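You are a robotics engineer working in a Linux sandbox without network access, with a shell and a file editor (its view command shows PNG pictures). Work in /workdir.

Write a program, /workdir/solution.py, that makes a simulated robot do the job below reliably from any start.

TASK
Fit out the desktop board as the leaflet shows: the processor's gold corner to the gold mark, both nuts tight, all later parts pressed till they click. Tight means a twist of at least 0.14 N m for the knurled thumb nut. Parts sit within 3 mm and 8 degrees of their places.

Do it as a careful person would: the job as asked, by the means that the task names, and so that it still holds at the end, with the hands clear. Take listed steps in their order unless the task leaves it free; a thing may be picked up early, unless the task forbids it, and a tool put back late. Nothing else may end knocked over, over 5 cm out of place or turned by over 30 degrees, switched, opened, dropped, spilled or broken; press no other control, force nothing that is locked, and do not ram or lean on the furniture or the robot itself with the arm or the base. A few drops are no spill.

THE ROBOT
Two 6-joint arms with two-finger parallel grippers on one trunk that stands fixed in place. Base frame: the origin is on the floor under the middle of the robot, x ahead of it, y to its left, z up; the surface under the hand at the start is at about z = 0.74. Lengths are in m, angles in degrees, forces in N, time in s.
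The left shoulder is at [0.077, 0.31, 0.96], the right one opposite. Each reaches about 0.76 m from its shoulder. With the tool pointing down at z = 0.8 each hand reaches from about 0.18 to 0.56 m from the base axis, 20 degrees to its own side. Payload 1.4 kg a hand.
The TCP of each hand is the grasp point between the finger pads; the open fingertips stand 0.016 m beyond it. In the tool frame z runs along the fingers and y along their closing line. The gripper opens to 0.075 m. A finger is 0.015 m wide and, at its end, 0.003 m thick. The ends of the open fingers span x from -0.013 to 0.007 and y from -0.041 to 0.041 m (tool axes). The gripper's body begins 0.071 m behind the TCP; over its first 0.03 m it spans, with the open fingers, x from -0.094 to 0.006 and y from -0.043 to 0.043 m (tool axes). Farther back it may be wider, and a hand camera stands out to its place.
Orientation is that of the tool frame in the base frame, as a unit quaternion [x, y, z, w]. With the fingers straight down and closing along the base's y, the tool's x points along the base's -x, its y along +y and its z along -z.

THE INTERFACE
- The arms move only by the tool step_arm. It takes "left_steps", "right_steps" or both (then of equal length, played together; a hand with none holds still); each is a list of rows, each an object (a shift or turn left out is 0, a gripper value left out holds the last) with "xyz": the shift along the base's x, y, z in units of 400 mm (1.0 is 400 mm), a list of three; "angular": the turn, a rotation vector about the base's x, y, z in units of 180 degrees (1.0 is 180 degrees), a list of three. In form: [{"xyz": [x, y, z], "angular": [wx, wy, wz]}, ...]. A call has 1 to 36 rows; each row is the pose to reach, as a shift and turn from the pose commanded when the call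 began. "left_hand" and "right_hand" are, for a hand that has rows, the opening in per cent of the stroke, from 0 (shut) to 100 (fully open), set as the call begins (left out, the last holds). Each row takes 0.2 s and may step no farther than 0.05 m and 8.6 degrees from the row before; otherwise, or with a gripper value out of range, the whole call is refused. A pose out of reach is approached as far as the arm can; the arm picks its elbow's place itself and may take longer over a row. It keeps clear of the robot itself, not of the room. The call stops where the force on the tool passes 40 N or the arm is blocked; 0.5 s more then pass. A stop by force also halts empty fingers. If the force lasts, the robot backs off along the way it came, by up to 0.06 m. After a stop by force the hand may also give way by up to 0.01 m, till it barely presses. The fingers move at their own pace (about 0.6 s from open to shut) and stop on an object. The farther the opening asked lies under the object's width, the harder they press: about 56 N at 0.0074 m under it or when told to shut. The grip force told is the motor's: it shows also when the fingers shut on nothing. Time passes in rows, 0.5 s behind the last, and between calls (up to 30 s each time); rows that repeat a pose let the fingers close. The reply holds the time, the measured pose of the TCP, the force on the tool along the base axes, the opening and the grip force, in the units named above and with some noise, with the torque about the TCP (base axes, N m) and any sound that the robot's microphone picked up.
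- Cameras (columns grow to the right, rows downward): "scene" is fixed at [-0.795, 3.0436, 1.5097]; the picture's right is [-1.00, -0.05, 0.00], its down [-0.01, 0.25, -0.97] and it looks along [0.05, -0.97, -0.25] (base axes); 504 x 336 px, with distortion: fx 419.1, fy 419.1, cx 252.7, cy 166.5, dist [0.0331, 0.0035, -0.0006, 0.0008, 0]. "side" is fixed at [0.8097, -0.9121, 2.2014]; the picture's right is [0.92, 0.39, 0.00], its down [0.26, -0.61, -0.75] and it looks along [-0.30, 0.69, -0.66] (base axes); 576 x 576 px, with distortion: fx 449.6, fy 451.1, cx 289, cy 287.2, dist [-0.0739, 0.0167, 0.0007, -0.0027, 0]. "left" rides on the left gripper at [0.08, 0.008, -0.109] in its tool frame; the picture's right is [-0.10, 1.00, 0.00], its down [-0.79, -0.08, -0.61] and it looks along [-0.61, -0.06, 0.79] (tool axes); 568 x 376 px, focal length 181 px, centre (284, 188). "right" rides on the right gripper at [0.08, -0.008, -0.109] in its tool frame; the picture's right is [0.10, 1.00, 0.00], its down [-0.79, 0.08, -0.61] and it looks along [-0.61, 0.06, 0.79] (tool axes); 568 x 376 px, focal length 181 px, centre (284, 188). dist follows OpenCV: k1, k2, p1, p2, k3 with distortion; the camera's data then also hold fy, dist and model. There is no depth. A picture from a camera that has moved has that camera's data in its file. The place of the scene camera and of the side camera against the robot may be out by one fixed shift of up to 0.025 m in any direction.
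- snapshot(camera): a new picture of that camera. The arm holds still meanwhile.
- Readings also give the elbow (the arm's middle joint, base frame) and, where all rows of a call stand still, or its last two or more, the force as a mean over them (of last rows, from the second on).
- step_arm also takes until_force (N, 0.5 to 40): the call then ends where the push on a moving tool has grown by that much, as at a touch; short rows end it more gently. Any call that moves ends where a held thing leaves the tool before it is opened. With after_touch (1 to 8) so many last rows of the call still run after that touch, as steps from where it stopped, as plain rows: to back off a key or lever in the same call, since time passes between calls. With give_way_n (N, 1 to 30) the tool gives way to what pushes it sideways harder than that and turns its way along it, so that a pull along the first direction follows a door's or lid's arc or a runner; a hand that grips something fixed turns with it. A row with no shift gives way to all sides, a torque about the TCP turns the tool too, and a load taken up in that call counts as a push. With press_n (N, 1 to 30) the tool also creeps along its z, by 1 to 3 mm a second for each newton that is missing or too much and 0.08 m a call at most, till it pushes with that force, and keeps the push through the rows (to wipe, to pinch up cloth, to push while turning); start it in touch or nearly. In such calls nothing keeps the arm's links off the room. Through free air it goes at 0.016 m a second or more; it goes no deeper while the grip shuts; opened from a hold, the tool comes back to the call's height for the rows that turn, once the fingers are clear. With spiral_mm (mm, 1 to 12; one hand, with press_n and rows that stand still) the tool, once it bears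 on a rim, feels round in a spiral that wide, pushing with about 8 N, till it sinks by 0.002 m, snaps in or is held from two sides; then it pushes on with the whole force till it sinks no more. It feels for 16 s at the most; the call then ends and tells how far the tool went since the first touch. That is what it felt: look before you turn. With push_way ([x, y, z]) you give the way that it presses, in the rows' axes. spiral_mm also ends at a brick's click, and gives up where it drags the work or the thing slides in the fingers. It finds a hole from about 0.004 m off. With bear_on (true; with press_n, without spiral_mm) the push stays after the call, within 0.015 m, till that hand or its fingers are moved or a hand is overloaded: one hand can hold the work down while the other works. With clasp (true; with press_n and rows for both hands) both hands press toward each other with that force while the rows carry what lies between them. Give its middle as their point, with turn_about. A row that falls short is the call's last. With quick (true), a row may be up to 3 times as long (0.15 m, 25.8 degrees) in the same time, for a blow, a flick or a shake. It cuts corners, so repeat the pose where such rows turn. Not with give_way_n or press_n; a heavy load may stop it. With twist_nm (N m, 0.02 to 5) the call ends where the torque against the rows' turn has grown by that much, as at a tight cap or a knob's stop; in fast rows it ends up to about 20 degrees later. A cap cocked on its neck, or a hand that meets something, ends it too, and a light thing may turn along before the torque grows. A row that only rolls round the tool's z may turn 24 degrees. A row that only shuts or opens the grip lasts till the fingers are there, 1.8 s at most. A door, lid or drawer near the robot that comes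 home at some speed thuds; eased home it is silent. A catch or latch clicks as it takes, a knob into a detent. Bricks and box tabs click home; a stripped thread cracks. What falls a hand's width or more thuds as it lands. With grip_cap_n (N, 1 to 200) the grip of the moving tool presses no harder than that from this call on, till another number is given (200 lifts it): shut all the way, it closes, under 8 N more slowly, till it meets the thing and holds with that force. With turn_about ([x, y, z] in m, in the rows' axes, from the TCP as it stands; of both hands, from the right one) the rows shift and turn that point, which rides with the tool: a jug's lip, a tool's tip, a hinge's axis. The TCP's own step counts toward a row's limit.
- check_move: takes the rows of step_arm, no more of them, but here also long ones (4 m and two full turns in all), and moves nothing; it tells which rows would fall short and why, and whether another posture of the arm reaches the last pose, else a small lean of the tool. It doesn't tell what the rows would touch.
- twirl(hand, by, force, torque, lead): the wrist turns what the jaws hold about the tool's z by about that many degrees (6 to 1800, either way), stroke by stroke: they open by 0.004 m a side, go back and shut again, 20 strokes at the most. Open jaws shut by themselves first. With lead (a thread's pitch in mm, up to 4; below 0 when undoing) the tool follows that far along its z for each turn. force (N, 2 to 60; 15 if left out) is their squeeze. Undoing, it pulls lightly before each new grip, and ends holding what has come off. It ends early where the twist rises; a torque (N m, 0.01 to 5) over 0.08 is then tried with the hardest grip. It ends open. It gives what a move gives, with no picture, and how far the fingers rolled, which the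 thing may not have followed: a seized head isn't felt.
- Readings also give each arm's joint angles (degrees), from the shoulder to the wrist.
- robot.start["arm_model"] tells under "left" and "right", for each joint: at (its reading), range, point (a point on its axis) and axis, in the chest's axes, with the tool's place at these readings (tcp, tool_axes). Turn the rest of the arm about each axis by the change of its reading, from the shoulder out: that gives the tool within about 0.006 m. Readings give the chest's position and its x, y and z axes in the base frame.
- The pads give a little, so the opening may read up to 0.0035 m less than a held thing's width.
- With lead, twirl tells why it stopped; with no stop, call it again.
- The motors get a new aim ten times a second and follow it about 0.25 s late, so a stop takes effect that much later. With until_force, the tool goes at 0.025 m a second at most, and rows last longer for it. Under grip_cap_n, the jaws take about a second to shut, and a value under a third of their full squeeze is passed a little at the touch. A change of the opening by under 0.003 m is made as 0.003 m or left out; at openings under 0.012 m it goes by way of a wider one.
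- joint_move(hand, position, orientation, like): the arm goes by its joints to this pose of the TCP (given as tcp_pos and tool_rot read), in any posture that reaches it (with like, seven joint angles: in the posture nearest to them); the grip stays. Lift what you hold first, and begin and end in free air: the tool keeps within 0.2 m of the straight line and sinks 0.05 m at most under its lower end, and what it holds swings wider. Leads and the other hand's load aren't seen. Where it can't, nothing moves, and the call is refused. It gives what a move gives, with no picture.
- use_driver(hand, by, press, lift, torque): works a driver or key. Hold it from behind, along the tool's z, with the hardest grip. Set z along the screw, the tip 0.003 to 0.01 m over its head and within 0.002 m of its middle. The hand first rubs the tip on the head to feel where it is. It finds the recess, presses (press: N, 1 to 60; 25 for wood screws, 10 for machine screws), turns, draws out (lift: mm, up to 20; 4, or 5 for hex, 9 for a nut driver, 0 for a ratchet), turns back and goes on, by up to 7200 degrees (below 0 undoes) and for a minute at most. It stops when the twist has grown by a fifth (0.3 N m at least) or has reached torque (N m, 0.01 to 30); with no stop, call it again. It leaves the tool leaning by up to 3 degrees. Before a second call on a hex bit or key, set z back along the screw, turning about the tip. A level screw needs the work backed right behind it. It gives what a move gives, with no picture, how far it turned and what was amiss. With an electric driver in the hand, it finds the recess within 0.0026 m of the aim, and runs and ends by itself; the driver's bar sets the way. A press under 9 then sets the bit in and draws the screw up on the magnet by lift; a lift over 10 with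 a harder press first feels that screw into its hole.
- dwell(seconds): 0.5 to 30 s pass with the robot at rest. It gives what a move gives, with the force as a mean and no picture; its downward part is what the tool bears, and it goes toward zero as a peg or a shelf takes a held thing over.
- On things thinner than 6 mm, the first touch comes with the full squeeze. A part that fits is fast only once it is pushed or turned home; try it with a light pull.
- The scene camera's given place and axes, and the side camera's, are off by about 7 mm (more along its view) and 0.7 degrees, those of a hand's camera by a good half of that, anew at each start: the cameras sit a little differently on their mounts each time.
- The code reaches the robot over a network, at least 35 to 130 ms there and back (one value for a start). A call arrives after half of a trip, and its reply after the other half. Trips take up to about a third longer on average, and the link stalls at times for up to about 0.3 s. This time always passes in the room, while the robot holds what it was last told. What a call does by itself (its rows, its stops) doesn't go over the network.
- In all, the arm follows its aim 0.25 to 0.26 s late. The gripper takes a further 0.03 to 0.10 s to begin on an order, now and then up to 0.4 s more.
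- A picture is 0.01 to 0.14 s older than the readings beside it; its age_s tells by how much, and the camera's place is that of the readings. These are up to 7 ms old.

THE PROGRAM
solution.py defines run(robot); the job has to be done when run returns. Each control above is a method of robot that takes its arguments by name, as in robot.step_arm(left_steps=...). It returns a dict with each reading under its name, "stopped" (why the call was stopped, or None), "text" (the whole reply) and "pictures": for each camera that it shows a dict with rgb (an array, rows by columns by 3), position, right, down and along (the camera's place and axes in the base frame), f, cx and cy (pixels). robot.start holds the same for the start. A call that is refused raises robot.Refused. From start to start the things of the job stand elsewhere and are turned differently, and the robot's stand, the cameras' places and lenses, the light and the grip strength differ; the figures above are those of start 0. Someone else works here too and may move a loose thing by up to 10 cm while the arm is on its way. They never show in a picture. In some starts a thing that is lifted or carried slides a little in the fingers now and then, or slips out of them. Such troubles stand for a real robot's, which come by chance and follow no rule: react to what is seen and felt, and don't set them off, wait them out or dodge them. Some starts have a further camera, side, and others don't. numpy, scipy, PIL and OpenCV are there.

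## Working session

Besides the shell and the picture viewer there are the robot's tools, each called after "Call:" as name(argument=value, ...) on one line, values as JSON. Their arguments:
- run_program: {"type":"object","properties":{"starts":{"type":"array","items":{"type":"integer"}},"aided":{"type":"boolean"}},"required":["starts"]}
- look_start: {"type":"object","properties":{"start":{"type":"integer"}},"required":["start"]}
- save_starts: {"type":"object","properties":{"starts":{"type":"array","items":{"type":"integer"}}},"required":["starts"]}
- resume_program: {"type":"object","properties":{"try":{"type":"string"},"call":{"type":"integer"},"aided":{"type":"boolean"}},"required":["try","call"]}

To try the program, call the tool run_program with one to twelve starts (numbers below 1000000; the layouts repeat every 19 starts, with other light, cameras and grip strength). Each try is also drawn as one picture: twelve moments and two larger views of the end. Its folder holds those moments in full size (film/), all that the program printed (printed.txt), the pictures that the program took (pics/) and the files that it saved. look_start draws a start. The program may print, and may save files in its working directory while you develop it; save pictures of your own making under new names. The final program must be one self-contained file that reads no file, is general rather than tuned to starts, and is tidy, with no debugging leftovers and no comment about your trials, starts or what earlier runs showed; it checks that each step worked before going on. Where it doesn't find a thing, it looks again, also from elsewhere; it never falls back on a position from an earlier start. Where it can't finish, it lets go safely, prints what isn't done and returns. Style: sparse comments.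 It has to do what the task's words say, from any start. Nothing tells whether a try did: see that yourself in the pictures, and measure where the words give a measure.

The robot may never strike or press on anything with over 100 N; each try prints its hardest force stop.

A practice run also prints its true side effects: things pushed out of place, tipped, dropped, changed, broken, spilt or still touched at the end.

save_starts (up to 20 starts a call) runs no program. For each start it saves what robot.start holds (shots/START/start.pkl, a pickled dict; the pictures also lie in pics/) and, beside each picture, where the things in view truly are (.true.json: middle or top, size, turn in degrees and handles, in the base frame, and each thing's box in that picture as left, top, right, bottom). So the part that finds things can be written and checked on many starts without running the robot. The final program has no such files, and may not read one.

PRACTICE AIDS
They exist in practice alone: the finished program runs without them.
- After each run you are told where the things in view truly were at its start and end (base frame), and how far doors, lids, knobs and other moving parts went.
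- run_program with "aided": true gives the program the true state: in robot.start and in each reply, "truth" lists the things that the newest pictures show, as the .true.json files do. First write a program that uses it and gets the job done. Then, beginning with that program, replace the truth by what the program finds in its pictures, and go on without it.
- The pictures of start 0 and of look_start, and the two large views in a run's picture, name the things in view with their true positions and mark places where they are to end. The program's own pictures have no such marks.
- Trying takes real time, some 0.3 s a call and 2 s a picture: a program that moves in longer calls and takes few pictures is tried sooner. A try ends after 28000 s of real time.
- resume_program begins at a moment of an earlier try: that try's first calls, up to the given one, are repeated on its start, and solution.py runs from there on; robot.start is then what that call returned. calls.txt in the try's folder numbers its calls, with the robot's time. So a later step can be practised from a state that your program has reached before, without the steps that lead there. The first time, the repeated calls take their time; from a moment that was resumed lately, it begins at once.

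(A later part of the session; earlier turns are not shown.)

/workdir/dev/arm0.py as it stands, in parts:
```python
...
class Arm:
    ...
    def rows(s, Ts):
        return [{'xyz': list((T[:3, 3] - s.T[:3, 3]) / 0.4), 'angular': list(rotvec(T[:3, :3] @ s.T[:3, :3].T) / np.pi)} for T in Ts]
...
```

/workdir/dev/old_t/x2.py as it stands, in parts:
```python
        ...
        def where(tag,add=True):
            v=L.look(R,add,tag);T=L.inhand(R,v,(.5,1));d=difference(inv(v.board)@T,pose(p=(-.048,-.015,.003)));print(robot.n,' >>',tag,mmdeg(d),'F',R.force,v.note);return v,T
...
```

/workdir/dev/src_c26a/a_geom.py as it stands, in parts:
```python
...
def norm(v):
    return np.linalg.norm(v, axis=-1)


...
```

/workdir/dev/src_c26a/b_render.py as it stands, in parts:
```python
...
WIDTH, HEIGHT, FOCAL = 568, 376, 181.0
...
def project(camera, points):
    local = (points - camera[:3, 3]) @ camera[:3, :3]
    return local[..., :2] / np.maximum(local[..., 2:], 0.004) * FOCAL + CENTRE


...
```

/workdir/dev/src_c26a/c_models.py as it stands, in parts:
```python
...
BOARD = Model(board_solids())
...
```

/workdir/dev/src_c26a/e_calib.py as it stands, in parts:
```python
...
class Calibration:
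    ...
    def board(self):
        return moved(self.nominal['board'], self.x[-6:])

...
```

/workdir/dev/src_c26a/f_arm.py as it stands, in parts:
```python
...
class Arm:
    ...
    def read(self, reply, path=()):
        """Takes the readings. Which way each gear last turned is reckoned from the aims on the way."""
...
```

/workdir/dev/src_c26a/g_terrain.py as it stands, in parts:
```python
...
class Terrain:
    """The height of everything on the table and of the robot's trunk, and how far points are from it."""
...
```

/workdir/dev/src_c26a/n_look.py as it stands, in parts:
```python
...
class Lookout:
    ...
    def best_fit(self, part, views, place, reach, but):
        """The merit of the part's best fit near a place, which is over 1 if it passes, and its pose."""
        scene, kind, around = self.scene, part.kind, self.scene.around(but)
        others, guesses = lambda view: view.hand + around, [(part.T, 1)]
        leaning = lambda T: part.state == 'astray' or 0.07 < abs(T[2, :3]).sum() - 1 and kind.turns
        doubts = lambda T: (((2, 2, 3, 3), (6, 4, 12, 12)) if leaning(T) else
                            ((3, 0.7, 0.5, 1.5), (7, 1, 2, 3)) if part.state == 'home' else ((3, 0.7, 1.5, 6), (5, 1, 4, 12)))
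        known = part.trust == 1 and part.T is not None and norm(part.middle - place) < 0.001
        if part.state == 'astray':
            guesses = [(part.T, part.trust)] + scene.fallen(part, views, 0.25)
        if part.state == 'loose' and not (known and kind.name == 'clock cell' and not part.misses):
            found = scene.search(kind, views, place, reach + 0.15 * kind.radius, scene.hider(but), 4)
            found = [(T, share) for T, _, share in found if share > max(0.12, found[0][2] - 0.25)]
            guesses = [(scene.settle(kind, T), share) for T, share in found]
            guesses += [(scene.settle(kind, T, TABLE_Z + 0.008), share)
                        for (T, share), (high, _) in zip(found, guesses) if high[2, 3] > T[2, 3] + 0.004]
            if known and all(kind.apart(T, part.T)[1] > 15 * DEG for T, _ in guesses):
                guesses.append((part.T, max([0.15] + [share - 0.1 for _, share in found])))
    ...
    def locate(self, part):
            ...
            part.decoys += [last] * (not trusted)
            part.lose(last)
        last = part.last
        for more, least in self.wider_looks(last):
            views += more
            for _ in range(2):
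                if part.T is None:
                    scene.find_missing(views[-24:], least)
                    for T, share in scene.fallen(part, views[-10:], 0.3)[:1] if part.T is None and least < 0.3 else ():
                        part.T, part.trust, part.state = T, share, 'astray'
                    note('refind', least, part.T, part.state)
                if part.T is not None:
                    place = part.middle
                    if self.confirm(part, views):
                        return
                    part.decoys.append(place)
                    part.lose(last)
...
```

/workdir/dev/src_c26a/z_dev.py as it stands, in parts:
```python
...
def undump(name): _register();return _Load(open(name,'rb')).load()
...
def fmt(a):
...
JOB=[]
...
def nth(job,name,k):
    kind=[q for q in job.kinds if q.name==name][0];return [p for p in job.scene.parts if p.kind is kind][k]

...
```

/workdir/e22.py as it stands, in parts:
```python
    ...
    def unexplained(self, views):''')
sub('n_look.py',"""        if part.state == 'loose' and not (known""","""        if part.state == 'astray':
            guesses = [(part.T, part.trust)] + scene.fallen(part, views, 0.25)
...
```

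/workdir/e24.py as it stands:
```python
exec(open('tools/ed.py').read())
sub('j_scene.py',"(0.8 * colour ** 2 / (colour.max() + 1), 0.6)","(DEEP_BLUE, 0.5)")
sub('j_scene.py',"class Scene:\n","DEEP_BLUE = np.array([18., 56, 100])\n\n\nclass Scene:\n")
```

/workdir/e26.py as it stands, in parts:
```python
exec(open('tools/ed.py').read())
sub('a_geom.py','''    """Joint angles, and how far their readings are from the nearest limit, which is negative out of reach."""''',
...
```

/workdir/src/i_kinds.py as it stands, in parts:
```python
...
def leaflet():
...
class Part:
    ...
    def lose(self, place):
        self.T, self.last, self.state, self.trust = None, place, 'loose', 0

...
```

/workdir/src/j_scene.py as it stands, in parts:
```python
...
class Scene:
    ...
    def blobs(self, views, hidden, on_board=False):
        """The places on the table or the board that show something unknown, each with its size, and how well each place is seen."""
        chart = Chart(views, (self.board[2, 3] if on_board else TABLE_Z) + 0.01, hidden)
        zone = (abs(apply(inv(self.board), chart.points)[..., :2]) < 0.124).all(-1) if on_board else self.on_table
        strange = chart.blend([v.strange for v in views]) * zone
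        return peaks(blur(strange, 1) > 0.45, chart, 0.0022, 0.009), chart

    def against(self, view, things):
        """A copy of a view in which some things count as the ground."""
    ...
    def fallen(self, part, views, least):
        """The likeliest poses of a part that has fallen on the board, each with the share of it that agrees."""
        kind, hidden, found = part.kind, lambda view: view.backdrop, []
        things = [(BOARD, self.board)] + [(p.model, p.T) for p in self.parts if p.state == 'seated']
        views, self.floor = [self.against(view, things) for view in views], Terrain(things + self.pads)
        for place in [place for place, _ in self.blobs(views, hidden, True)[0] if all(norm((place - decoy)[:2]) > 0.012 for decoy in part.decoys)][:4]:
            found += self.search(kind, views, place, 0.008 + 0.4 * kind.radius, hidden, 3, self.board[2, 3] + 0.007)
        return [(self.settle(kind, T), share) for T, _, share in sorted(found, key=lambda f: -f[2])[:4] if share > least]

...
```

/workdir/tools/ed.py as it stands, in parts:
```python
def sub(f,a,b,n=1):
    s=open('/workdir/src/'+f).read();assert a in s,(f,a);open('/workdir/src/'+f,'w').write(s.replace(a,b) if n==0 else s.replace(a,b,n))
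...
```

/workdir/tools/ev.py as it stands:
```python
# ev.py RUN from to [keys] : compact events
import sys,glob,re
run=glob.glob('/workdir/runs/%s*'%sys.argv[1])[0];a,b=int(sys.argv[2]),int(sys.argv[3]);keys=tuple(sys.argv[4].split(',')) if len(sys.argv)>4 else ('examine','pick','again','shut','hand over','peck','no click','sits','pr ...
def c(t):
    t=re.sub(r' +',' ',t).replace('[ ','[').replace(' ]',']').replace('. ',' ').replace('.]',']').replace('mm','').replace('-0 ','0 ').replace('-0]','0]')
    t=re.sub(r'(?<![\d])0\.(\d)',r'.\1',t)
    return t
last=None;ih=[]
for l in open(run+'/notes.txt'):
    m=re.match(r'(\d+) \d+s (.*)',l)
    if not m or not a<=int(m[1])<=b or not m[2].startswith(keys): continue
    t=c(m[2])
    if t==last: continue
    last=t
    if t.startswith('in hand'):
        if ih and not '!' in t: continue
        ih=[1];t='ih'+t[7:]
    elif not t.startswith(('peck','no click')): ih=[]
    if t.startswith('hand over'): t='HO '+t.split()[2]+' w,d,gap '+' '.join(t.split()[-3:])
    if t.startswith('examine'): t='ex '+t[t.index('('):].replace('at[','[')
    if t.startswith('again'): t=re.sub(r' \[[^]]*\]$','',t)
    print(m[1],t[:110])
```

```bash
cd /workdir && sed -n 1,102p src/h_find.py; cat src/h_seek.py
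```

```text
# ---------------------------------------------------------------- finding things

def tones(rgb):
    """Brightness and two colour differences, all logarithmic."""
    return np.log(np.asarray(rgb, np.float32) + 12) @ np.float32([[1 / 3, 1, 0], [1 / 3, -1, -1], [1 / 3, 0, 1]])


def likeness(seen, colour, light=0.3, gloss=0.25, noise=0.05):
    """The log-likelihood of tones for a surface of this colour."""
    tone = tones(colour)
    chroma = norm(tone[1:])
    sd = np.array([light, noise + gloss * chroma, noise + 0.05 * chroma])
    whiten = (rx(np.arctan2(tone[2], tone[1])) / sd).astype(np.float32)
    miss = (seen - tone) @ whiten
    return -0.5 * np.einsum('...i,...i', miss, miss)


def outline_mask(camera, bodies, margin=0):
    """The pixels that convex bodies cover, each given by its corners."""
    mask = np.zeros((HEIGHT, WIDTH), np.uint8)
    for corners in bodies:
        if ((corners - camera[:3, 3]) @ camera[:3, 2]).max() > 0.004:
            cv2.fillConvexPoly(mask, cv2.convexHull(np.round(project(camera, corners) * 4).astype(np.int32)), 1, shift=2)
    return cv2.dilate(mask, np.ones((2 * margin + 1,) * 2))


def bodies_of(things):
    return [apply(T, corners) for model, T in things for corners in model.hulls]


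def balance(view, cast, board):
    """Sets the view's gain so that the mat, the pads and the table have their usual colours."""
    v, u = np.mgrid[2:HEIGHT:5, 2:WIDTH:5].reshape(2, -1)
    sight = rays(view.camera, np.c_[u, v].astype(float))
    ground = view.camera[:3, 3] + sight * ((TABLE_Z - view.camera[2, 3]) / np.minimum(sight[:, 2], -1e-6))[:, None]
    ground = abs(apply(inv(board), ground)[:, :2])
    usable = (ground < (0.21, 0.4)).all(1) & (ground > 0.135).any(1) & (view.blocked[v, u] == 0)
    pixels, gain = view.pixels[v[usable], u[usable]].astype(np.float32), cast
    for gloss in (0.3, 0.2, 0.15) if len(pixels) else ():
        fits = np.array([likeness(tones(pixels / gain), colour, 0.4, gloss) for colour in GROUNDS])
        ratios = (pixels / GROUNDS[fits.argmax(0)])[fits.max(0) > -3]
        if len(ratios) > 150:
            light = ratios.mean(1, keepdims=True)
            gain = np.median(ratios / light, 0) * np.percentile(light, 60)
    view.gain = np.float32(gain)


def strangeness(view, zones):
    """How unlike the ground each pixel is, from 0 to 1. zones: where the mat, a pad and the bare table may show."""
    image = blur(view.crop((0, 0, WIDTH, HEIGHT)), 0.5)
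    seen, light = tones(image), image.mean(2)
    strange = np.ones((HEIGHT, WIDTH), np.float32)
    for zone, colour, tolerance in zip(zones, GROUNDS, (0.12, 0.1, 0.14)):
        near = np.float32(zone & (likeness(seen, colour, 0.3, 0.12, 0.04) > -3.5))[..., None]
        sums = blur(shrink(np.dstack([image * near, near]), 8), 2.5) + 0.01 * np.append(colour, np.float32(1))
        ground = cv2.resize(sums[..., :3] / sums[..., 3:], (WIDTH, HEIGHT))
        ratio = light / ground.mean(2)
        hue = norm(image - ground * ratio[..., None]) / (light + 15) / tolerance - 0.5
        unlike = np.maximum(hue, np.maximum((0.62 - ratio) / 0.24, (ratio - 1.3) / 0.4))
        np.minimum(strange, np.maximum(unlike, 0), out=strange, where=zone)
    return strange


class Votes:
    """For the pixels of a window, how well they go with a colour: 1 if so, -1 if they show the ground."""

    def __init__(self, view, frame, hidden):
        part = np.s_[frame[1]:frame[3], frame[0]:frame[2]]
        self.seen, self.strange = tones(blur(view.crop(frame), 0.6)), view.strange[part]
        self.open = np.float32(hidden[part] == 0)

    def of(self, colour):
        light = np.interp(np.mean(colour), (50, 170), (0.55, 0.35))
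        lit, mirroring = np.multiply(colour, 0.85), np.multiply(colour, 0.4) + np.multiply(MAT, 0.2)
        alike = np.maximum(likeness(self.seen, lit, light, 0.3, 0.1), likeness(self.seen, mirroring, 0.3, 0.2, 0.1) - 2)
        alike = np.clip(1.3 + alike / 4, -0.6, 1)
        return (self.strange * (alike + 1) - 1) * self.open


class Skin:
    """Points spread over a model's outside, with the area, direction and colour of each."""

    def __init__(self, model):
        size = model.high - model.low
        pitch = np.sqrt((size * np.roll(size, 1)).sum() / 130)
        frame = (WIDTH // 2 - 16, HEIGHT // 2 - 16, WIDTH // 2 + 16, HEIGHT // 2 + 16)
        pixels = np.stack(np.meshgrid(np.arange(frame[0], frame[2]), np.arange(frame[1], frame[3])), -1).astype(float)
        points, normals, colours = [], [], []
        for R in [np.eye(3), rx(np.pi)] + [turn(axis, s * np.pi / 2) for axis in (0, 1) for s in (1, -1)]:
            camera = pose(R @ rz(0.4), model.middle - R[:, 2] * (pitch * FOCAL + size @ abs(R[:, 2]) / 2))
            _, face, near, _ = render([(model, np.eye(4))], camera, frame, 1)
            points.append(camera[:3, 3] + rays(camera, pixels[face > 0]) / near[face > 0][:, None])
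            normals.append(np.tile(-R[:, 2] * pitch ** 2, (len(points[-1]), 1)))
            colours.append(model.colours[face[face > 0] - 1])
        self.points, self.normals = np.vstack(points), np.vstack(normals)
        self.palette, self.shades = np.unique(np.vstack(colours), axis=0, return_inverse=True)
        self.shades = self.shades.ravel()
        self.main = self.palette[np.bincount(self.shades, np.exp(self.normals[:, 2] / pitch ** 2)).argmax()]




# ---------------------------------------------------------------- finding a part's pose from a rough guess

class Pattern:
    """What a part looks like in one view, for rating many poses near a given one."""

    def __init__(self, kind, T, view, others, reach):
        self.kind, self.camera, self.count = kind, view.camera, 0
        self.frame = frame = window(view.camera, apply(T, kind.model.corners), reach)
        if min(frame[2] - frame[0], frame[3] - frame[1]) < 12:
            return
        colours, face, near, _ = render([(kind.plain, T)], view.camera, frame)
        colours[0] = 400
        drawn = blur(shrink(colours[face], 2), 0.7)
        at, normals = Edges.strongest(drawn, np.ones(drawn.shape[:2], bool), 1, 200)
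        if len(at) < 8:
            return
        depth = 1 / np.maximum(cv2.dilate(near, np.ones((7, 7)))[2 * at[:, 1].astype(int), 2 * at[:, 0].astype(int)], 1)
        edges = apply(inv(T), view.camera[:3, 3] + rays(view.camera, at + frame[:2]) * depth[:, None])
        doubled = np.c_[normals[:, 0] ** 2 - normals[:, 1] ** 2, 2 * normals[:, 0] * normals[:, 1]]
        weights = 1 / (np.exp(-norm(at[:, None] - at) ** 2 / 60) * (1.2 + doubled @ doubled.T)).sum(1) ** 0.7
        self.doubled, self.count = np.float32(doubled * weights[:, None] / weights.sum()), len(at)
        inside = np.argwhere(cv2.erode(np.uint8(face > 0), np.ones((3, 3))))
        inside = np.random.default_rng(0).permutation(inside if len(inside) else np.argwhere(face > 0))[:80]
        faces = apply(inv(T), view.camera[:3, 3] + rays(view.camera, (inside[:, ::-1] - 0.5) / 2 + frame[:2]) / near[tuple(inside.T)][:, None])
        self.points = np.float32(np.vstack([edges, faces]).T)
        palette, self.shades = np.unique(kind.plain.colours[face[tuple(inside.T)] - 1], axis=0, return_inverse=True)
        self.read(view, others, palette)

    def read(self, view, others, palette):
        """Maps of the picture: the way its edges run, how well it goes with each colour, and what hides the part."""
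        image, frame = view.crop(self.frame), self.frame
        gx, gy = [cv2.Scharr(blur(np.sqrt(image + 8), 0.7), cv2.CV_32F, *d) / 32 for d in ((1, 0), (0, 1))]
        xx, yy, xy = (gx * gx).sum(2), (gy * gy).sum(2), (gx * gy).sum(2)
        ways = np.dstack([xx - yy, 2 * xy]) / (xx + yy + 0.06)[..., None]
        seen = tones(blur(image, 0.6))
        alike = np.array([np.exp(likeness(seen, 0.8 * colour, 0.7, 0.35, 0.1) / 2) for colour in palette])
        alike -= alike.mean((1, 2), keepdims=True)
        front = render(others, view.camera, frame, 1)[2] + 1000 * np.float32(view.blocked[frame[1]:frame[3], frame[0]:frame[2]])
        border = ((1, 1), (1, 1))
        self.ways = [np.pad(w, border + ((0, 0),)) for w in (1.5 * blur(ways, 1.8), ways)]
        self.alike, self.front = np.pad(alike, ((0, 0),) + border), np.pad(front, border)

    def rate(self, poses, fine):
        """How well the edges and colours agree, and the share of the edges that is in sight."""
        M, n = np.float32(inv(self.camera) @ poses), self.count
        local = M[:, :3, :3] @ self.points + M[:, :3, 3:]
        near = 1 / np.maximum(local[:, 2], 0.004)
        u, v = [np.clip(local[:, k] * near * FOCAL + np.float32(CENTRE[k] - self.frame[k] + 1.5), 0,
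                        self.front.shape[1 - k] - 1).astype(np.int32) for k in (0, 1)]
        shown = self.front[v, u] < near * 1.005
        edges = np.einsum('pnk,nk->pn', self.ways[fine][v[:, :n], u[:, :n]], self.doubled)
        colours = self.alike[self.shades.ravel(), v[:, n:], u[:, n:]] * shown[:, n:]
        return np.array([(edges * shown[:, :n]).sum(1) + colours.mean(1) / 2, shown[:, :n] @ norm(self.doubled)])


def seek(kind, prior, narrow, wide, views, others):
    """The best fit of a part's pose. It most likely lies within the narrow covariance, else within the wide one.

    The fit's look tells how well it agrees with what is in sight, and seen how much of the part that is."""
    root, chance = np.linalg.cholesky(wide), np.random.default_rng(0)
    place = lambda steps: pose(rotmat(steps @ root[3:].T) @ prior[:3, :3], prior[:3, 3] + steps @ root[:3].T)
    corners = kind.model.boxes.reshape(-1, 3)[::1 + len(kind.model.boxes) // 3]
    pixels = lambda poses: np.hstack([project(v.camera, apply(poses, corners)) for v in views])
    motion = (pixels(place(np.eye(6))) - pixels(prior[None])).reshape(6, -1)
    metric = 2 * motion @ motion.T / motion.shape[1]
    patterns = [Pattern(kind, prior, v, others(v), min(6 + 2 * np.sqrt(np.trace(metric)), 40)) for v in views]
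    rated = lambda poses, fine: np.array([np.zeros((2, len(poses)))] + [p.rate(poses, fine) for p in patterns if p.count])

    def rate(steps, fine):
        agreement, seen = rated(place(steps), fine).sum(0) / len(views)
        return agreement - 0.25 * seen - 0.006 * (steps ** 2).sum(1)

    def distinct(steps, scores, apart, count):
        kept = []
        while len(kept) < count and np.isfinite(scores.max()):
            kept.append(scores.argmax())
            gaps = steps - steps[kept[-1]]
            scores = np.where(((gaps @ metric) * gaps).sum(1) < apart ** 2, -np.inf, scores)
        return steps[kept]

    steps = chance.normal(size=(1200, 6)) * np.linspace(0, 1.5, 1200)[:, None]
    steps = distinct(steps, rate(steps, 0), 2, 30)
    for size, fine, count in ((1.3, 0, 30), (1, 0, 16), (0.7, 1, 16), (0.5, 1, 10), (0.35, 1, 10)):
        shakes = chance.normal(size=(len(steps), 20, 6)) @ np.linalg.cholesky(np.linalg.inv(metric / size ** 2 + 6 * np.eye(6))).T
        tries = steps[:, None] + shakes * np.minimum(np.arange(20) / 10, 1)[:, None]
        scores = rate(tries.reshape(-1, 6), fine).reshape(len(steps), -1)
        steps = distinct(tries[np.arange(len(steps)), scores.argmax(1)], scores.max(1), 1.2, count)
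    scores = rate(steps, 1)
    fits = [Fit(kind.model, prior, wide, views, others, (1, 1), T, 0.015) for T in place(steps[scores > scores.max() - 0.08][:2])]
    fits.append(Fit(kind.model, prior, narrow, views, others, (1, 1), None, 0.015))
    for fit in fits:
        agreement, seen = rated(fit.T[None], 1)[..., 0].T
        fit.look, fit.seen, fit.surprise = agreement.sum() / (seen.sum() + 0.08), seen.max(), fit is not fits[-1]
        fit.worth = rate(np.linalg.solve(root, difference(fit.T, prior))[None], 1)[0] + fit.share / 3 - 0.09 * fit.surprise
        fit.sure = fit.look > 0.33 and fit.look + fit.share / 2 > 0.72 + 0.1 * fit.surprise and fit.seen > 0.15
    best = max(fits, key=lambda f: f.worth)
    best.near = fits[-1] if best.surprise else None
    return best


def dot_up(kind, T, views, others, needed=0.04):
    """The buzzer's pose, turned end for end if the pictures show its dot on the other end. Other parts stay as they are."""
    vote, model = 0, kind.model
    rings = np.array([r * rz(a * 30 * DEG)[0] for r in (0, 0.001, 0.002, 0.0042) for a in range(12)])
    for view, end in itertools.product(views * (kind.name == 'buzzer'), (1, -1)):
        points = apply(T, rings + model.middle + end * (model.high[2] - model.middle[2]) * Z)
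        back, frame = view.camera[:3, 3] - points[0], window(view.camera, points, 2)
        facing = end * T[:3, 2] @ back / norm(back)
        if facing > 0.4 and in_sight(view, points, view.blocked).all():
            u, v = np.round(project(view.camera, points) - frame[:2]).astype(int).T
            if render(others(view), view.camera, frame, 1)[2][v, u].max() < 1 / apply(inv(view.camera), points)[:, 2].min():
                grey = view.crop(frame).mean(2)[v, u]
                vote += end * facing * np.clip(np.log(grey[:36].max() / np.median(grey[36:]) / (1.05 + 0.45 * facing)), -0.2, 0.3)
                note('dot', end, facing, grey[:36].max(), np.median(grey[36:]))
    return T @ pose(rx(np.pi), 2 * model.middle) if vote < -needed else T
```

```bash
cd /workdir && cat > e27.py <<'EOF'
exec(open('tools/ed.py').read())
sub('j_scene.py', """        for place in [place for place, _ in self.blobs(views, hidden, True)[0] if all(norm((place - decoy)[:2]) > 0.012 for decoy in part.decoys)][:4]:
""", """        blobs = [place for place, _ in self.blobs(views, hidden, True)[0] if all(norm((place - decoy)[:2]) > 0.012 for decoy in part.decoys)]
        for view in views:
            view.strange = np.maximum(view.strange, 0.55)
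        for place in blobs[:4]:
""")
EOF
python3 e27.py; ./mk.sh x9.py; (ulimit -v 3000000; timeout 500 python3 -u t178.py)
```

```text
processor 1 0.4s [('at[484 -16 759] z[ 0.19 -0.02  0.98] y[ 0.1  1.  -0. ]', 0.31), ('at[485 -18 760] z[ 0.24 -0.04  0.97] y[ 0.15  0.99 -0.  ]', 0.28)]
processor 5 1.6s [('at[483 -15 760] z[0.04 0.22 0.97] y[ 0.19  0.96 -0.23]', 0.33), ('at[484 -16 759] z[ 0.19 -0.04  0.98] y[ 0.2   0.98 -0.  ]', 0.31)]
   examine processor ((1.04 0.96 0.33) (0.96 0.96 0.26) (0.94 0.90 0.31) (0.93 0.94 0.25) (0.95 0.85 0.28)) at[485 -18 760] z[0.02 0.27 0.96] y[ 0.11  0.96 -0.27] 
   (1.60 at[485 -18 760] z[0.02 0.27 0.96] y[ 0.11  0.96 -0.27])
   others [('coole', 0.77), ('thumb', 0.43), ('thumb', 0.43), ('fan', 0.47), ('long ', 0.41), ('long ', 0.41), ('secur', 0.26), ('buzze', 0.47), ('wirel', 0.55), ('netwo', 0.33)]
start button 1 0.5s [('at[481 -20 768] z[-0.21  0.92 -0.34] y[ 0.98  0.19 -0.09]', 0.68), ('at[467 -10 764] z[0.98 0.18 0.  ] y[ 0.16 -0.92  0.36]', 0.64)]
start button 6 1.8s [('at[480   2 759] z[-0.03 -0.92  0.39] y[-1.    0.04  0.01]', 0.66), ('at[472  -2 760] z[ 0.65 -0.65  0.4 ] y[-0.73 -0.68  0.1 ]', 0.66)]
   examine start button ((0.84 0.77 0.73) (0.66 0.59 0.66) (0.53 0.57 0.65) (0.50 0.50 0.70)) at[479 -16 761] z[-0.01  0.9   0.44] y[ 0.98  0.1  -0.18] 
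   (1.29 at[479 -16 761] z[-0.01  0.9   0.44] y[ 0.98  0.1  -0.18])
   others [('secur', 0.44)]
stick drive 1 0.4s [('at[526 -90 764] z[0.04 0.02 1.  ] y[-0.    1.   -0.02]', 0.19), ('at[526 -89 764] z[-0. -0.  1.] y[-0.  1.  0.]', 0.19)]
stick drive 6 1.9s [('at[525 -89 763] z[ 0.1  -0.01  0.99] y[0.   1.   0.01]', 0.22), ('at[525 -90 763] z[ 0.1  -0.01  0.99] y[0.   1.   0.01]', 0.2)]
   examine stick drive ((0.97 0.89 0.22) (0.93 0.86 0.29) (0.93 0.86 0.29) (0.90 0.87 0.29)) at[525 -88 762] z[-0.04 -0.08  1.  ] y[-0.01  1.    0.08] 
   (1.49 at[525 -88 762] z[-0.04 -0.08  1.  ] y[-0.01  1.    0.08])
   others []
start button 1 0.4s [('at[639  16 761] z[0.2  0.98 0.  ] y[ 0.98 -0.2   0.  ]', 0.85), ('at[652  25 761] z[-0.98  0.2   0.  ] y[0.2  0.98 0.  ]', 0.85)]
start button 6 2.2s [('at[653  24 761] z[-0.99  0.15  0.  ] y[0.15 0.99 0.  ]', 0.81), ('at[642  36 761] z[ 0.05 -1.   -0.  ] y[-1.   -0.05 -0.  ]', 0.74)]
   examine start button ((1.05 0.95 0.81) (1.01 0.93 0.88) (0.75 0.66 0.84) (0.53 0.46 0.80)) at[653  24 762] z[-0.99  0.11 -0.02] y[ 0.11  0.99 -0.01] 
   (1.60 at[653  24 762] z[-0.99  0.11 -0.02] y[ 0.11  0.99 -0.01])
   others [('coole', 0.41), ('thumb', 0.57), ('thumb', 0.57), ('long ', 0.38), ('long ', 0.38), ('buzze', 0.26)]
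clock cell 1 0.6s []
clock cell 6 2.5s []
   others []
memory stick 1 0.5s []
memory stick 6 2.5s []
   others []
memory stick 1 0.7s [('at[470  59 781] z[ 0.08 -0.92  0.37] y[0.24 0.38 0.89]', 0.65), ('at[478  63 767] z[ 0.05 -1.   -0.04] y[-0.01 -0.04  1.  ]', 0.63)]
memory stick 6 3.5s [('at[474  62 765] z[ 0.02 -0.95  0.31] y[0.01 0.31 0.95]', 0.65), ('at[472  63 766] z[ 0.07 -0.95  0.31] y[0.01 0.31 0.95]', 0.63)]
   examine memory stick ((1.06 0.90 0.63) (1.00 0.85 0.61) (0.98 0.83 0.65) (0.95 0.70 0.62) (0.97 0.85 0.65)) at[474  63 769] z[ 0.1  -0.98 -0.17] y[-0.06 -0.18  0.98] 
   (1.60 at[474  63 769] z[ 0.1  -0.98 -0.17] y[-0.06 -0.18  0.98])
   others []
network card 1 0.6s [('at[571 -89 763] z[ 0.98 -0.19 -0.04] y[0.2  0.97 0.11]', 0.63), ('at[571 -88 763] z[ 0.98 -0.19 -0.04] y[0.2  0.97 0.11]', 0.62)]
network card 6 2.7s [('at[573 -88 763] z[ 0.97 -0.24 -0.04] y[0.24 0.96 0.11]', 0.61), ('at[573 -87 764] z[ 0.96 -0.29 -0.04] y[0.29 0.95 0.12]', 0.6)]
   examine network card ((0.74 0.59 0.61) (0.72 0.58 0.63) (0.72 0.59 0.62) (0.69 0.59 0.64) (0.69 0.60 0.63)) at[572 -89 759] z[ 0.97 -0.24  0.07] y[0.23 0.97 0.05] 
   (1.09 at[572 -89 759] z[ 0.97 -0.24  0.07] y[0.23 0.97 0.05])
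   others [('thumb', 0.68), ('thumb', 0.68), ('long ', 0.37), ('long ', 0.37)]
```

View /workdir/v/a.png

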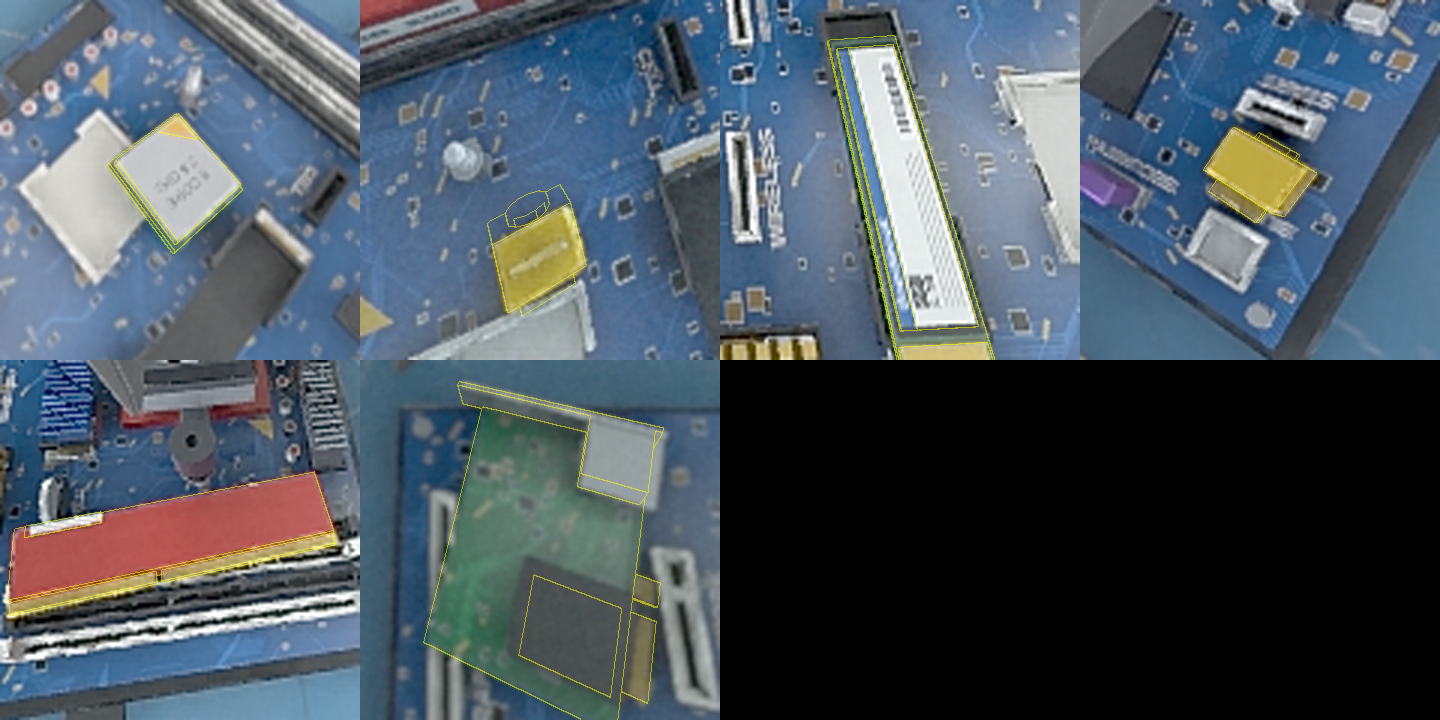

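```bash
cd /workdir && cat > e27.py <<'EOF'
exec(open('tools/ed.py').read())
sub('n_look.py', "scene.fallen(part, views, 0.25)", "scene.fallen(part, views, 0.15)")
sub('n_look.py', "scene.fallen(part, views[-10:], 0.3)[:1] if part.T is None and least < 0.3 else ()", "scene.fallen(part, views[-10:], least - 0.04)[:1] if part.T is None else ()")
EOF
python3 e27.py; ./mk.sh x9.py; cat > t179.py <<'EOF'
exec(open('/workdir/tools/rep.py').read())
keep=undump('data/fallen.pkl');rows=[]
for i in (0,2):
    job,V,name,k=keep[i]
    KINDS=leaflet();JOB[:]=[job]
    sc=job.scene;part=nth(job,name,k);part.lose(None);V=V[:6]
    print(fmt(sc.board),[t['centre'] for v in V for t in (v.truth or []) if name.split()[-1] in t['name']][:3])
    things=[(BOARD,sc.board)]+[(p.model,p.T) for p in sc.parts if p.state=='seated'];sc.floor=Terrain(things+sc.pads)
    W=[sc.against(v,things) for v in V];row=[]
    for v,w in list(zip(V,W))[:3]:
        u,y=np.clip(project(v.camera,sc.board[:3,3][None])[0],(130,110),(WIDTH-130,HEIGHT-110)).astype(int)
        im=v.pixels.copy();im2=np.uint8(im*0.5+np.where(w.backdrop,0,w.strange)[...,None]*np.array([127,127,0]))
        for I in (im,im2): row.append(cv2.resize(I[y-110:y+110,u-130:u+130][::-1,::-1,::-1],None,fx=1.25,fy=1.25))
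    rows.append(np.hstack(row))
cv2.imwrite('v/a.png',np.vstack(rows))
EOF
(ulimit -v 3000000; timeout 500 python3 -u t179.py)
```

```text
at[561 -75 754] z[ 0. -0.  1.] y[-0.  1.  0.] [[0.564, 0.127, 0.755], [0.564, 0.127, 0.755], [0.564, 0.127, 0.755]]
at[562 -74 755] z[ 0. -0.  1.] y[0. 1. 0.] [[0.544, 0.089, 0.752], [0.52, 0.011, 0.773], [0.576, -0.095, 0.758]]
```

View /workdir/v/a.png

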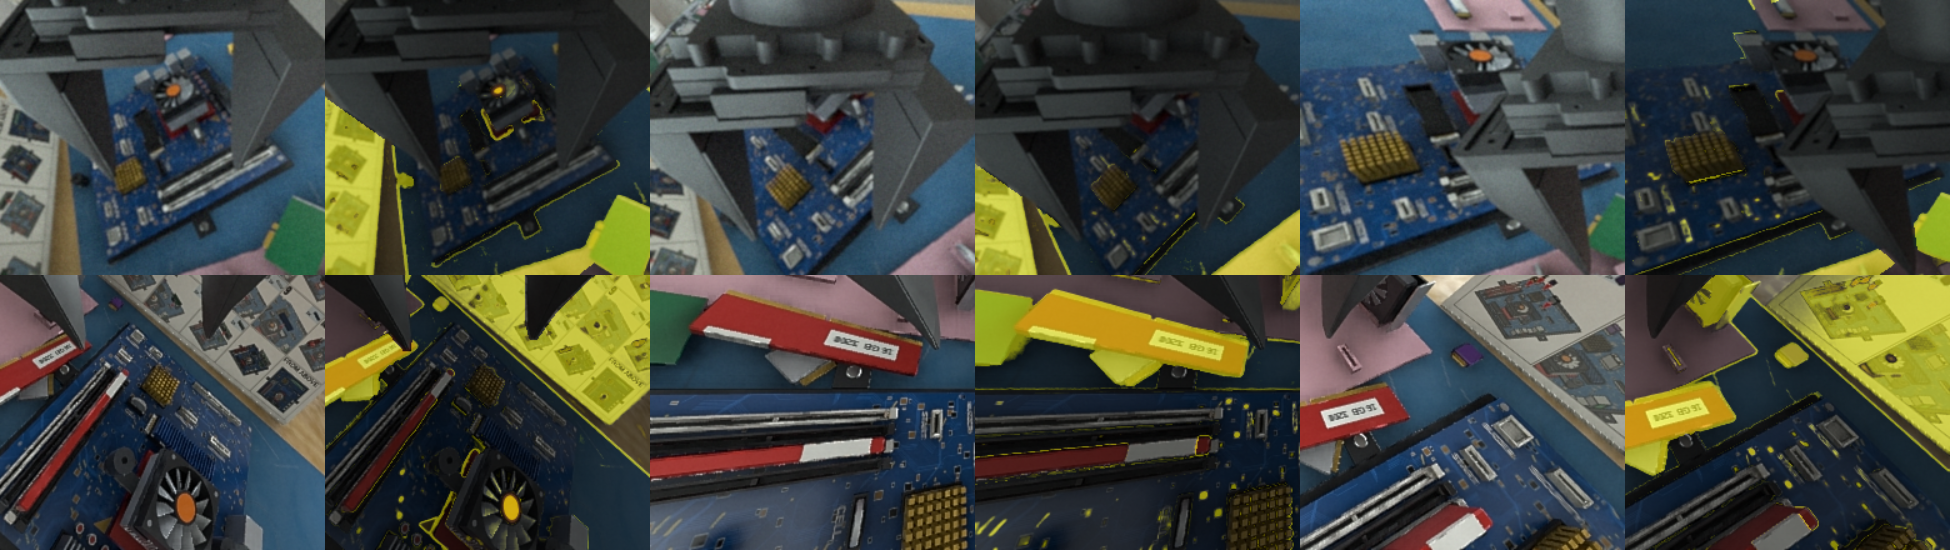

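```bash
cd /workdir && python3 tools/ev.py 051_start154 290 600 SLIP,pick,shut,refind,STUCK,hand,lay,peck 2>&1 | cut -c1-170 | head -40; echo; python3 tools/ev.py 051_start154 738 874 pick,shut,peck,no,pressed,sits,STUCK,press,next 2>&1 | cut -c1-190 | head -50
```

```text
290 refind .10 None loose
290 STUCK the processor was not found
293 pick socket frame right at[416 -371 771] z[.17 0 -.99] y[-.05 1 -.01] 58.0 74.0 9.4
297 shut 56.9 [58] 57
300 SLIP socket frame at[421 -373 774] z[-.01 0 1] y[-.05 1 0]
303 refind .35 at[422 -372 745] z[0 0 1] y[-.1 1 0] loose
305 pick socket frame right at[420 -372 769] z[.15 -.03 -.99] y[-.05 1 -.04] 58.0 74.0 11.3
309 shut 56.9 [58] 57
331 peck 11.6 [2.5 2.9 13 .7 -.3 .1] 6.3 E(0 0 1 t1/1)
340 peck 11.1 [3.4 2.8 12.8 .9 -.8 -.1] 6.0 E(0 -1 1 t1/1)
352 peck 12.2 [3 2.3 12.5 .7 -.9 .1] 5.9 E(-1 0 1 t1/1)
368 peck 10.5 [2 4.2 12.7 .3 -.3 0] 6.0 E(-1 0 1 t0/1)
377 peck 11.1 [2.1 0 12.5 .4 -.9 -.2] 6.5 E(-1 0 1 t1/1)
386 peck 10.2 [5.3 4.4 11.8 .8 -.6 -.1] 5.2 E(-1 -1 1 t1/1)
398 peck 10.2 [5.4 3.2 6 .5 -1.2 .1] 5.6 E(6 0 0 t1/1)
416 peck 6.5 [2.9 -1 8 .6 -.4 -.2] 3.7 E(0 0 0 t1/0)
425 peck 6.7 [2.1 3.3 7.7 .3 0 -.1] 2.3 E(0 0 1 t0/1)
437 peck 5.0 [-1.2 -.6 6.5 .5 -.3 -.1] 3.0 E(0 0 1 t1/0)
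453 peck 6.3 [2.7 .1 8 .9 .5 0] 3.7 E(0 0 0 t1/1)
463 STUCK the socket frame does not go into its place
467 lay down at[561 -261 749] z[0 -.24 .97] y[-1 0 0] at[560 -262 749] z[.01 -.24 .97] y[-1 0 .01]
471 pick socket frame right at[560 -257 759] z[.01 -.19 -.98] y[1 0 .01] 58.0 70.8 12.0
478 shut 56.9 [58] 57
481 SLIP socket frame at[563 -264 763] z[-.01 0 1] y[-1 .01 -.01]
485 pick cooler right at[633 -192 777] z[.41 -.03 -.91] y[.04 1 -.02] 62.0 75.0 17.1
489 shut 61.2 [62] 57
494 SLIP cooler at[594 -178 751] z[0 .16 .99] y[.17 .97 -.15]
497 refind .35 at[641 -181 740] z[0 0 1] y[.15 .99 0] loose
499 pick cooler right at[634 -182 776] z[.5 -.07 -.86] y[.13 .99 0] 62.0 75.0 17.1
503 shut 61.2 [62] 57
508 SLIP cooler at[490 -45 808] z[-.01 .01 1] y[.01 1 -.01]
511 refind .35 None loose
521 refind .20 at[611 -200 740] z[0 0 1] y[-.56 -.83 0] loose
523 pick cooler right at[606 -199 761] z[.2 .27 -.94] y[-.82 .58 -.01] 59.4 75.0 33.5
538 pick cooler right at[609 -201 783] z[.15 -.23 -.96] y[-.83 -.55 0] 59.4 75.0 40.4
554 pick cooler right at[619 -208 783] z[.25 -.38 -.89] y[-.84 -.54 0] 62.0 75.0 40.0
570 shut 60.8 [62] 57
575 HO right w,d,gap 59.4 38.0 [11.6]
579 shut 60.1 [59.4] 57
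596 peck -1.1 [-.6 .4 -.9 -.1 0 -.2] 10.8 E(-1 -1 1 t0/0)

742 pick long heat sink left at[282 291 759] z[-.01 -.08 -1] y[-1 -.03 .01] 24.0 40.0 17.5
747 shut 23.0 [24] 57
749 next [inf] 3.59 True False
755 shut 13.7 [14] 57
759 next [.78] .78 False False
773 peck 1.3 [.1 1.5 2.3 1.2 -.2 -.5] 4.1 E(-1 2 0 t1/5)
779 no click None [.2 1.6 1.7 .2 0 -.6] 4.1 E(-1 1 0 t0/4)
799 peck .4 [-.3 2.2 2.2 -1.3 .1 -.1] 4.0 E(-1 3 -2 t1/10)
805 no click None [-.2 2.5 2.6 -.9 0 -.1] 4.1 E(-1 4 -1 t1/10)
820 peck 2.6 [1.2 .6 4 -.8 -.9 1.1] 5.7 E(-1 2 -3 t1/10)
826 no click None [1.2 .8 3.2 -2.2 -.6 1] 5.7 E(-1 2 -4 t2/10)
837 peck .2 [-.2 3.7 3.9 .8 -.8 .1] 4.5 E(0 3 0 t1/11)
843 no click None [-.2 3.9 4 1.1 -.6 -.2] 4.5 E(-1 4 0 t1/10)
854 peck .6 [-.5 1.5 3.1 -.1 -.3 .1] 4.0 E(0 3 -1 t0/10)
860 no click None [-.2 1.6 2.8 -.4 0 -.1] 4.0 E(-1 3 -1 t0/10)
864 sits .67/.70/1.0 [.4 0 1.3 -.2 -.4 -.7] E(0 0 0 t0/0)
874 pressed right at[403 -74 796] z[0 0 -1] y[-.89 .45 0] True
```

```bash
cd /workdir && python3 tools/ev.py 051_start159 212 428 pick,shut,peck,no,pressed,sits,STUCK,next,lay,hand,ex 2>&1 | cut -c1-190 | head -70; echo;  python3 tools/ev.py 051_start163 360 460 pick,shut,plan,STUCK,next,lay,hand 2>&1 | cut -c1-190 | head -30
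```

```text
215 ex ((1.09 .75 .72) (1.07 .73 .74) (.83 .57 .53) (.79 .55 .54)) [309 -201 745] z[-.17 .99 -.01] y[.99 .17 -.02]
215 pick buzzer right at[306 -193 759] z[-.11 -.02 -.99] y[-.17 .99 -.01] 16.0 32.0 12.7
226 shut 15.0 [16] 55
228 next [inf] 8.80 False True
231 lay down at[392 -299 746] z[-.68 .73 0] y[.73 .68 0] at[386 -299 745] z[-.68 .73 .02] y[.73 .68 -.02]
236 ex ((1.00 .83 .64) (1.01 .83 .62) (.81 .88 .52) (.76 .45 .40)) [376 -289 745] z[.69 -.73 .01] y[-.72 -.69 .03]
236 pick buzzer right at[375 -287 756] z[.38 -.44 -.81] y[-.72 -.69 .03] 11.9 19.9 16.0
246 shut 10.6 [11.9] 55
248 next [4.19] 4.19 False False
267 peck -.4 [0 .1 -1.1 0 0 .2] 1.6 E?
279 no click None [.2 .1 .1 -.7 -.5 0] 2.3 E?
285 sits .93/.93/.8 [-.4 .1 1.4 .2 .5 .3] E?
311 pressed right at[608 -27 788] z[.51 .26 -.82] y[-.45 .89 0] False
312 sits .60/.69/.4 [.7 -1.2 -.3 -.4 -.3 .8] E?
337 pressed left at[606 -15 787] z[.61 -.35 -.71] y[.5 .87 0] False
338 sits .30/.50/.9! [-6.1 -3.1 -.5 -2.6 9.4 4.3] E?
341 sits .58/.47/.9! [1.3 -.9 -1.1 1.6 -2 -4.3] E?
344 sits .48/.59/.9! [-.9 2.7 -1.4 -3.9 7.1 7.5] E?
346 ex ((.63 .51 1)) [617 -21 755] z[-.02 .04 1] y[.02 1 -.04] E?
346 pick buzzer right at[612 -28 776] z[.34 .52 -.78] y[-.86 .51 -.04] 11.9 26.3 14.1
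352 ex ((.68 .53 1) (.36 .86 .36) (.43 .64 .36) (.40 .38 .35)) [617 -28 770] z[.14 -.09 -.99] y[-.44 -.9 .02] E?
352 pick buzzer left at[611 -22 773] z[.58 -.49 -.65] y[.66 .75 .02] 11.9 26.3 16.0
357 shut 18.1 [11.9] 55
362 ex ((.52 .48 1)) [618 -26 769] z[.02 -.08 -1] y[.69 .72 -.04] E?
366 ex ((.51 .63 1)) [614 -19 773] z[.26 -.25 -.93] y[.62 .79 -.04] E?
366 pick buzzer right at[612 -30 776] z[.26 .77 -.59] y[-.95 .1 -.29] 11.9 27.9 16.7
375 shut .00 [11.9] 42
380 ex ((.62 .36 1)) [616 -28 774] z[.15 -.18 -.97] y[-.96 .21 -.18] E?
383 ex ((.63 .62 1)) [612 -19 772] z[.17 -.29 -.94] y[-.94 .24 -.25] E?
383 pick buzzer right at[609 -28 776] z[.35 .59 -.73] y[-.94 .24 -.25] 11.9 27.9 16.2
394 shut 10.8 [11.9] 56
396 next [inf] 4.28 False True
399 lay down at[387 -293 740] z[0 0 1] y[.76 .65 0] at[376 -291 734] z[.05 -.02 1] y[.75 .66 -.03]
404 ex ((1.18 .99 .41) (1.15 .99 .38)) [376 -290 740] z[0 0 1] y[.23 .97 0] E?
404 pick buzzer right at[376 -297 761] z[-.01 .57 -.82] y[-1 -.03 0] 11.9 27.9 13.6
409 shut 10.8 [11.9] 55
411 next [.61] .61 False False
422 peck -1.0 [.3 -1 2.6 1 -6.5 3.9] 2.2 E?

382 plan 15.39 True False
382 pick wireless module left at[585 134 760] z[.49 -.31 -.81] y[.22 .95 -.23] 30.0 38.0 24.0
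389 shut 28.8 [30] 52
391 next [inf] inf False False
391 STUCK there is no way to get the wireless module to its place
394 lay down at[418 16 745] z[1 0 0] y[0 -1 0] at[415 18 746] z[1 0 -.01] y[0 -1 -.01]
399 plan 13.86 True False
399 pick wireless module left at[417 19 756] z[.27 -.03 -.96] y[0 1 -.03] 30.0 38.0 13.3
409 shut 29.0 [30] 52
411 next [inf] 9.77 True False
413 HO left w,d,gap 30.9 24.0 [4.9]
417 shut 29.7 [30.9] 52
421 next [1.62] 1.62 False False
445 plan 9.50 True False
445 pick network card left at[542 140 763] z[.42 -.33 -.85] y[.63 .78 .01] 48.0 59.2 23.3
449 shut 47.2 [48] 52
451 next [inf] inf False False
451 STUCK there is no way to get the network card to its place
454 lay down at[435 -76 755] z[-.5 .87 0] y[.87 .5 0] at[436 -79 772] z[-.49 .87 .01] y[.87 .49 .04]
```

```bash
cd /workdir && python3 tools/ev.py 051_start159 212 268 dot,ex,in 2>&1 | cut -c1-250 | head -40; grep -n "dot\|'ex" tools/ev.py | head; grep -c "^.*dot" runs/051_start159/printed.txt; grep -n "def note" -A22 src/z_dev.py
```

```text
215 ex ((1.09 .75 .72) (1.07 .73 .74) (.83 .57 .53) (.79 .55 .54)) [309 -201 745] z[-.17 .99 -.01] y[.99 .17 -.02]
215 dot 1 .57 87 22
228 ih .82/.97/.8 [-.8 -.1 -.2 0 -.6 0]
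236 ex ((1.00 .83 .64) (1.01 .83 .62) (.81 .88 .52) (.76 .45 .40)) [376 -289 745] z[.69 -.73 .01] y[-.72 -.69 .03]
236 dot -1 .69 69 18.27
248 ih 1.08/.99/.8 [-.9 0 0 0 -.1 0]
257 ih .54/.92/.8! [-2 -.1 -.9 -.1 -12.8 -.5]
260 ih .53/.89/.7! [1.3 .3 2 -1.5 .6 .2]
3:run=glob.glob('/workdir/runs/%s*'%sys.argv[1])[0];a,b=int(sys.argv[2]),int(sys.argv[3]);keys=tuple(sys.argv[4].split(',')) if len(sys.argv)>4 else ('examine','pick','again','shut','hand over','peck','no click','sits','pressed','STUCK','!!','SLIP','lay','in hand')
20:    if t.startswith('examine'): t='ex '+t[t.index('('):].replace('at[','[')
0
55:def note(*a,view=None,show=()):
56-    if a[0]=='run': return RUNS.append(a[1:]+(NOW[0],))
57-    open('notes.txt','a').write('%d %.0fs '%tuple(NOW)+' '.join(fmt(x) for x in a)+'\n')
58-    if view is not None: SHOTS.append((NOW[0],a[0],dict(plain(view),hand=None,arm=None,palm=None,backdrop=None,strange=None,blocked=None,pixels=cv2.imencode('.jpg',view.pixels,[1,94,cv2.IMWRITE_JPEG_SAMPLING_FACTOR,cv2.IMWRITE_JPEG_SAMPLING_FACTOR_444])[1]),[([k.name for k in JOB[0].kinds if k.model is m],T) for m,T in show]))
59-JOB=[]
60-def save(job,name='state',logs=True):
61-    lib=job.library;job.library={};sc=job.scene
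62-    if sc:
63-        for v in sc.views: v.backdrop=v.strange=None
64-        keep=sc.views,sc.floor;sc.floor=None
65-        if name!='after_survey': sc.views=[]
66-    dump(job,name+'.pkl');job.library=lib
67-    if sc: sc.views,sc.floor=keep
68-    if SHOTS or LOG: dump((SHOTS,LOG,RUNS),'log_%05d.pkl'%NOW[0]);SHOTS.clear();LOG.clear();RUNS.clear()
69-    note('saved',name,'cpu %.0f'%time.process_time(),'rss %d'%(resource.getrusage(0).ru_maxrss>>10))
70-def logs(run,a=0,b=99999):
71-    import glob
72-    out=[[],[],[]];first=0
73-    for f in sorted(glob.glob(glob.glob('/workdir/runs/%s*'%run)[0]+'/log_*.pkl')):
74-        last=int(f[-9:-4])
75-        if last>=a and first<=b:
76-            for o,x in zip(out,undump(f)): o+=x
77-        first=last
```

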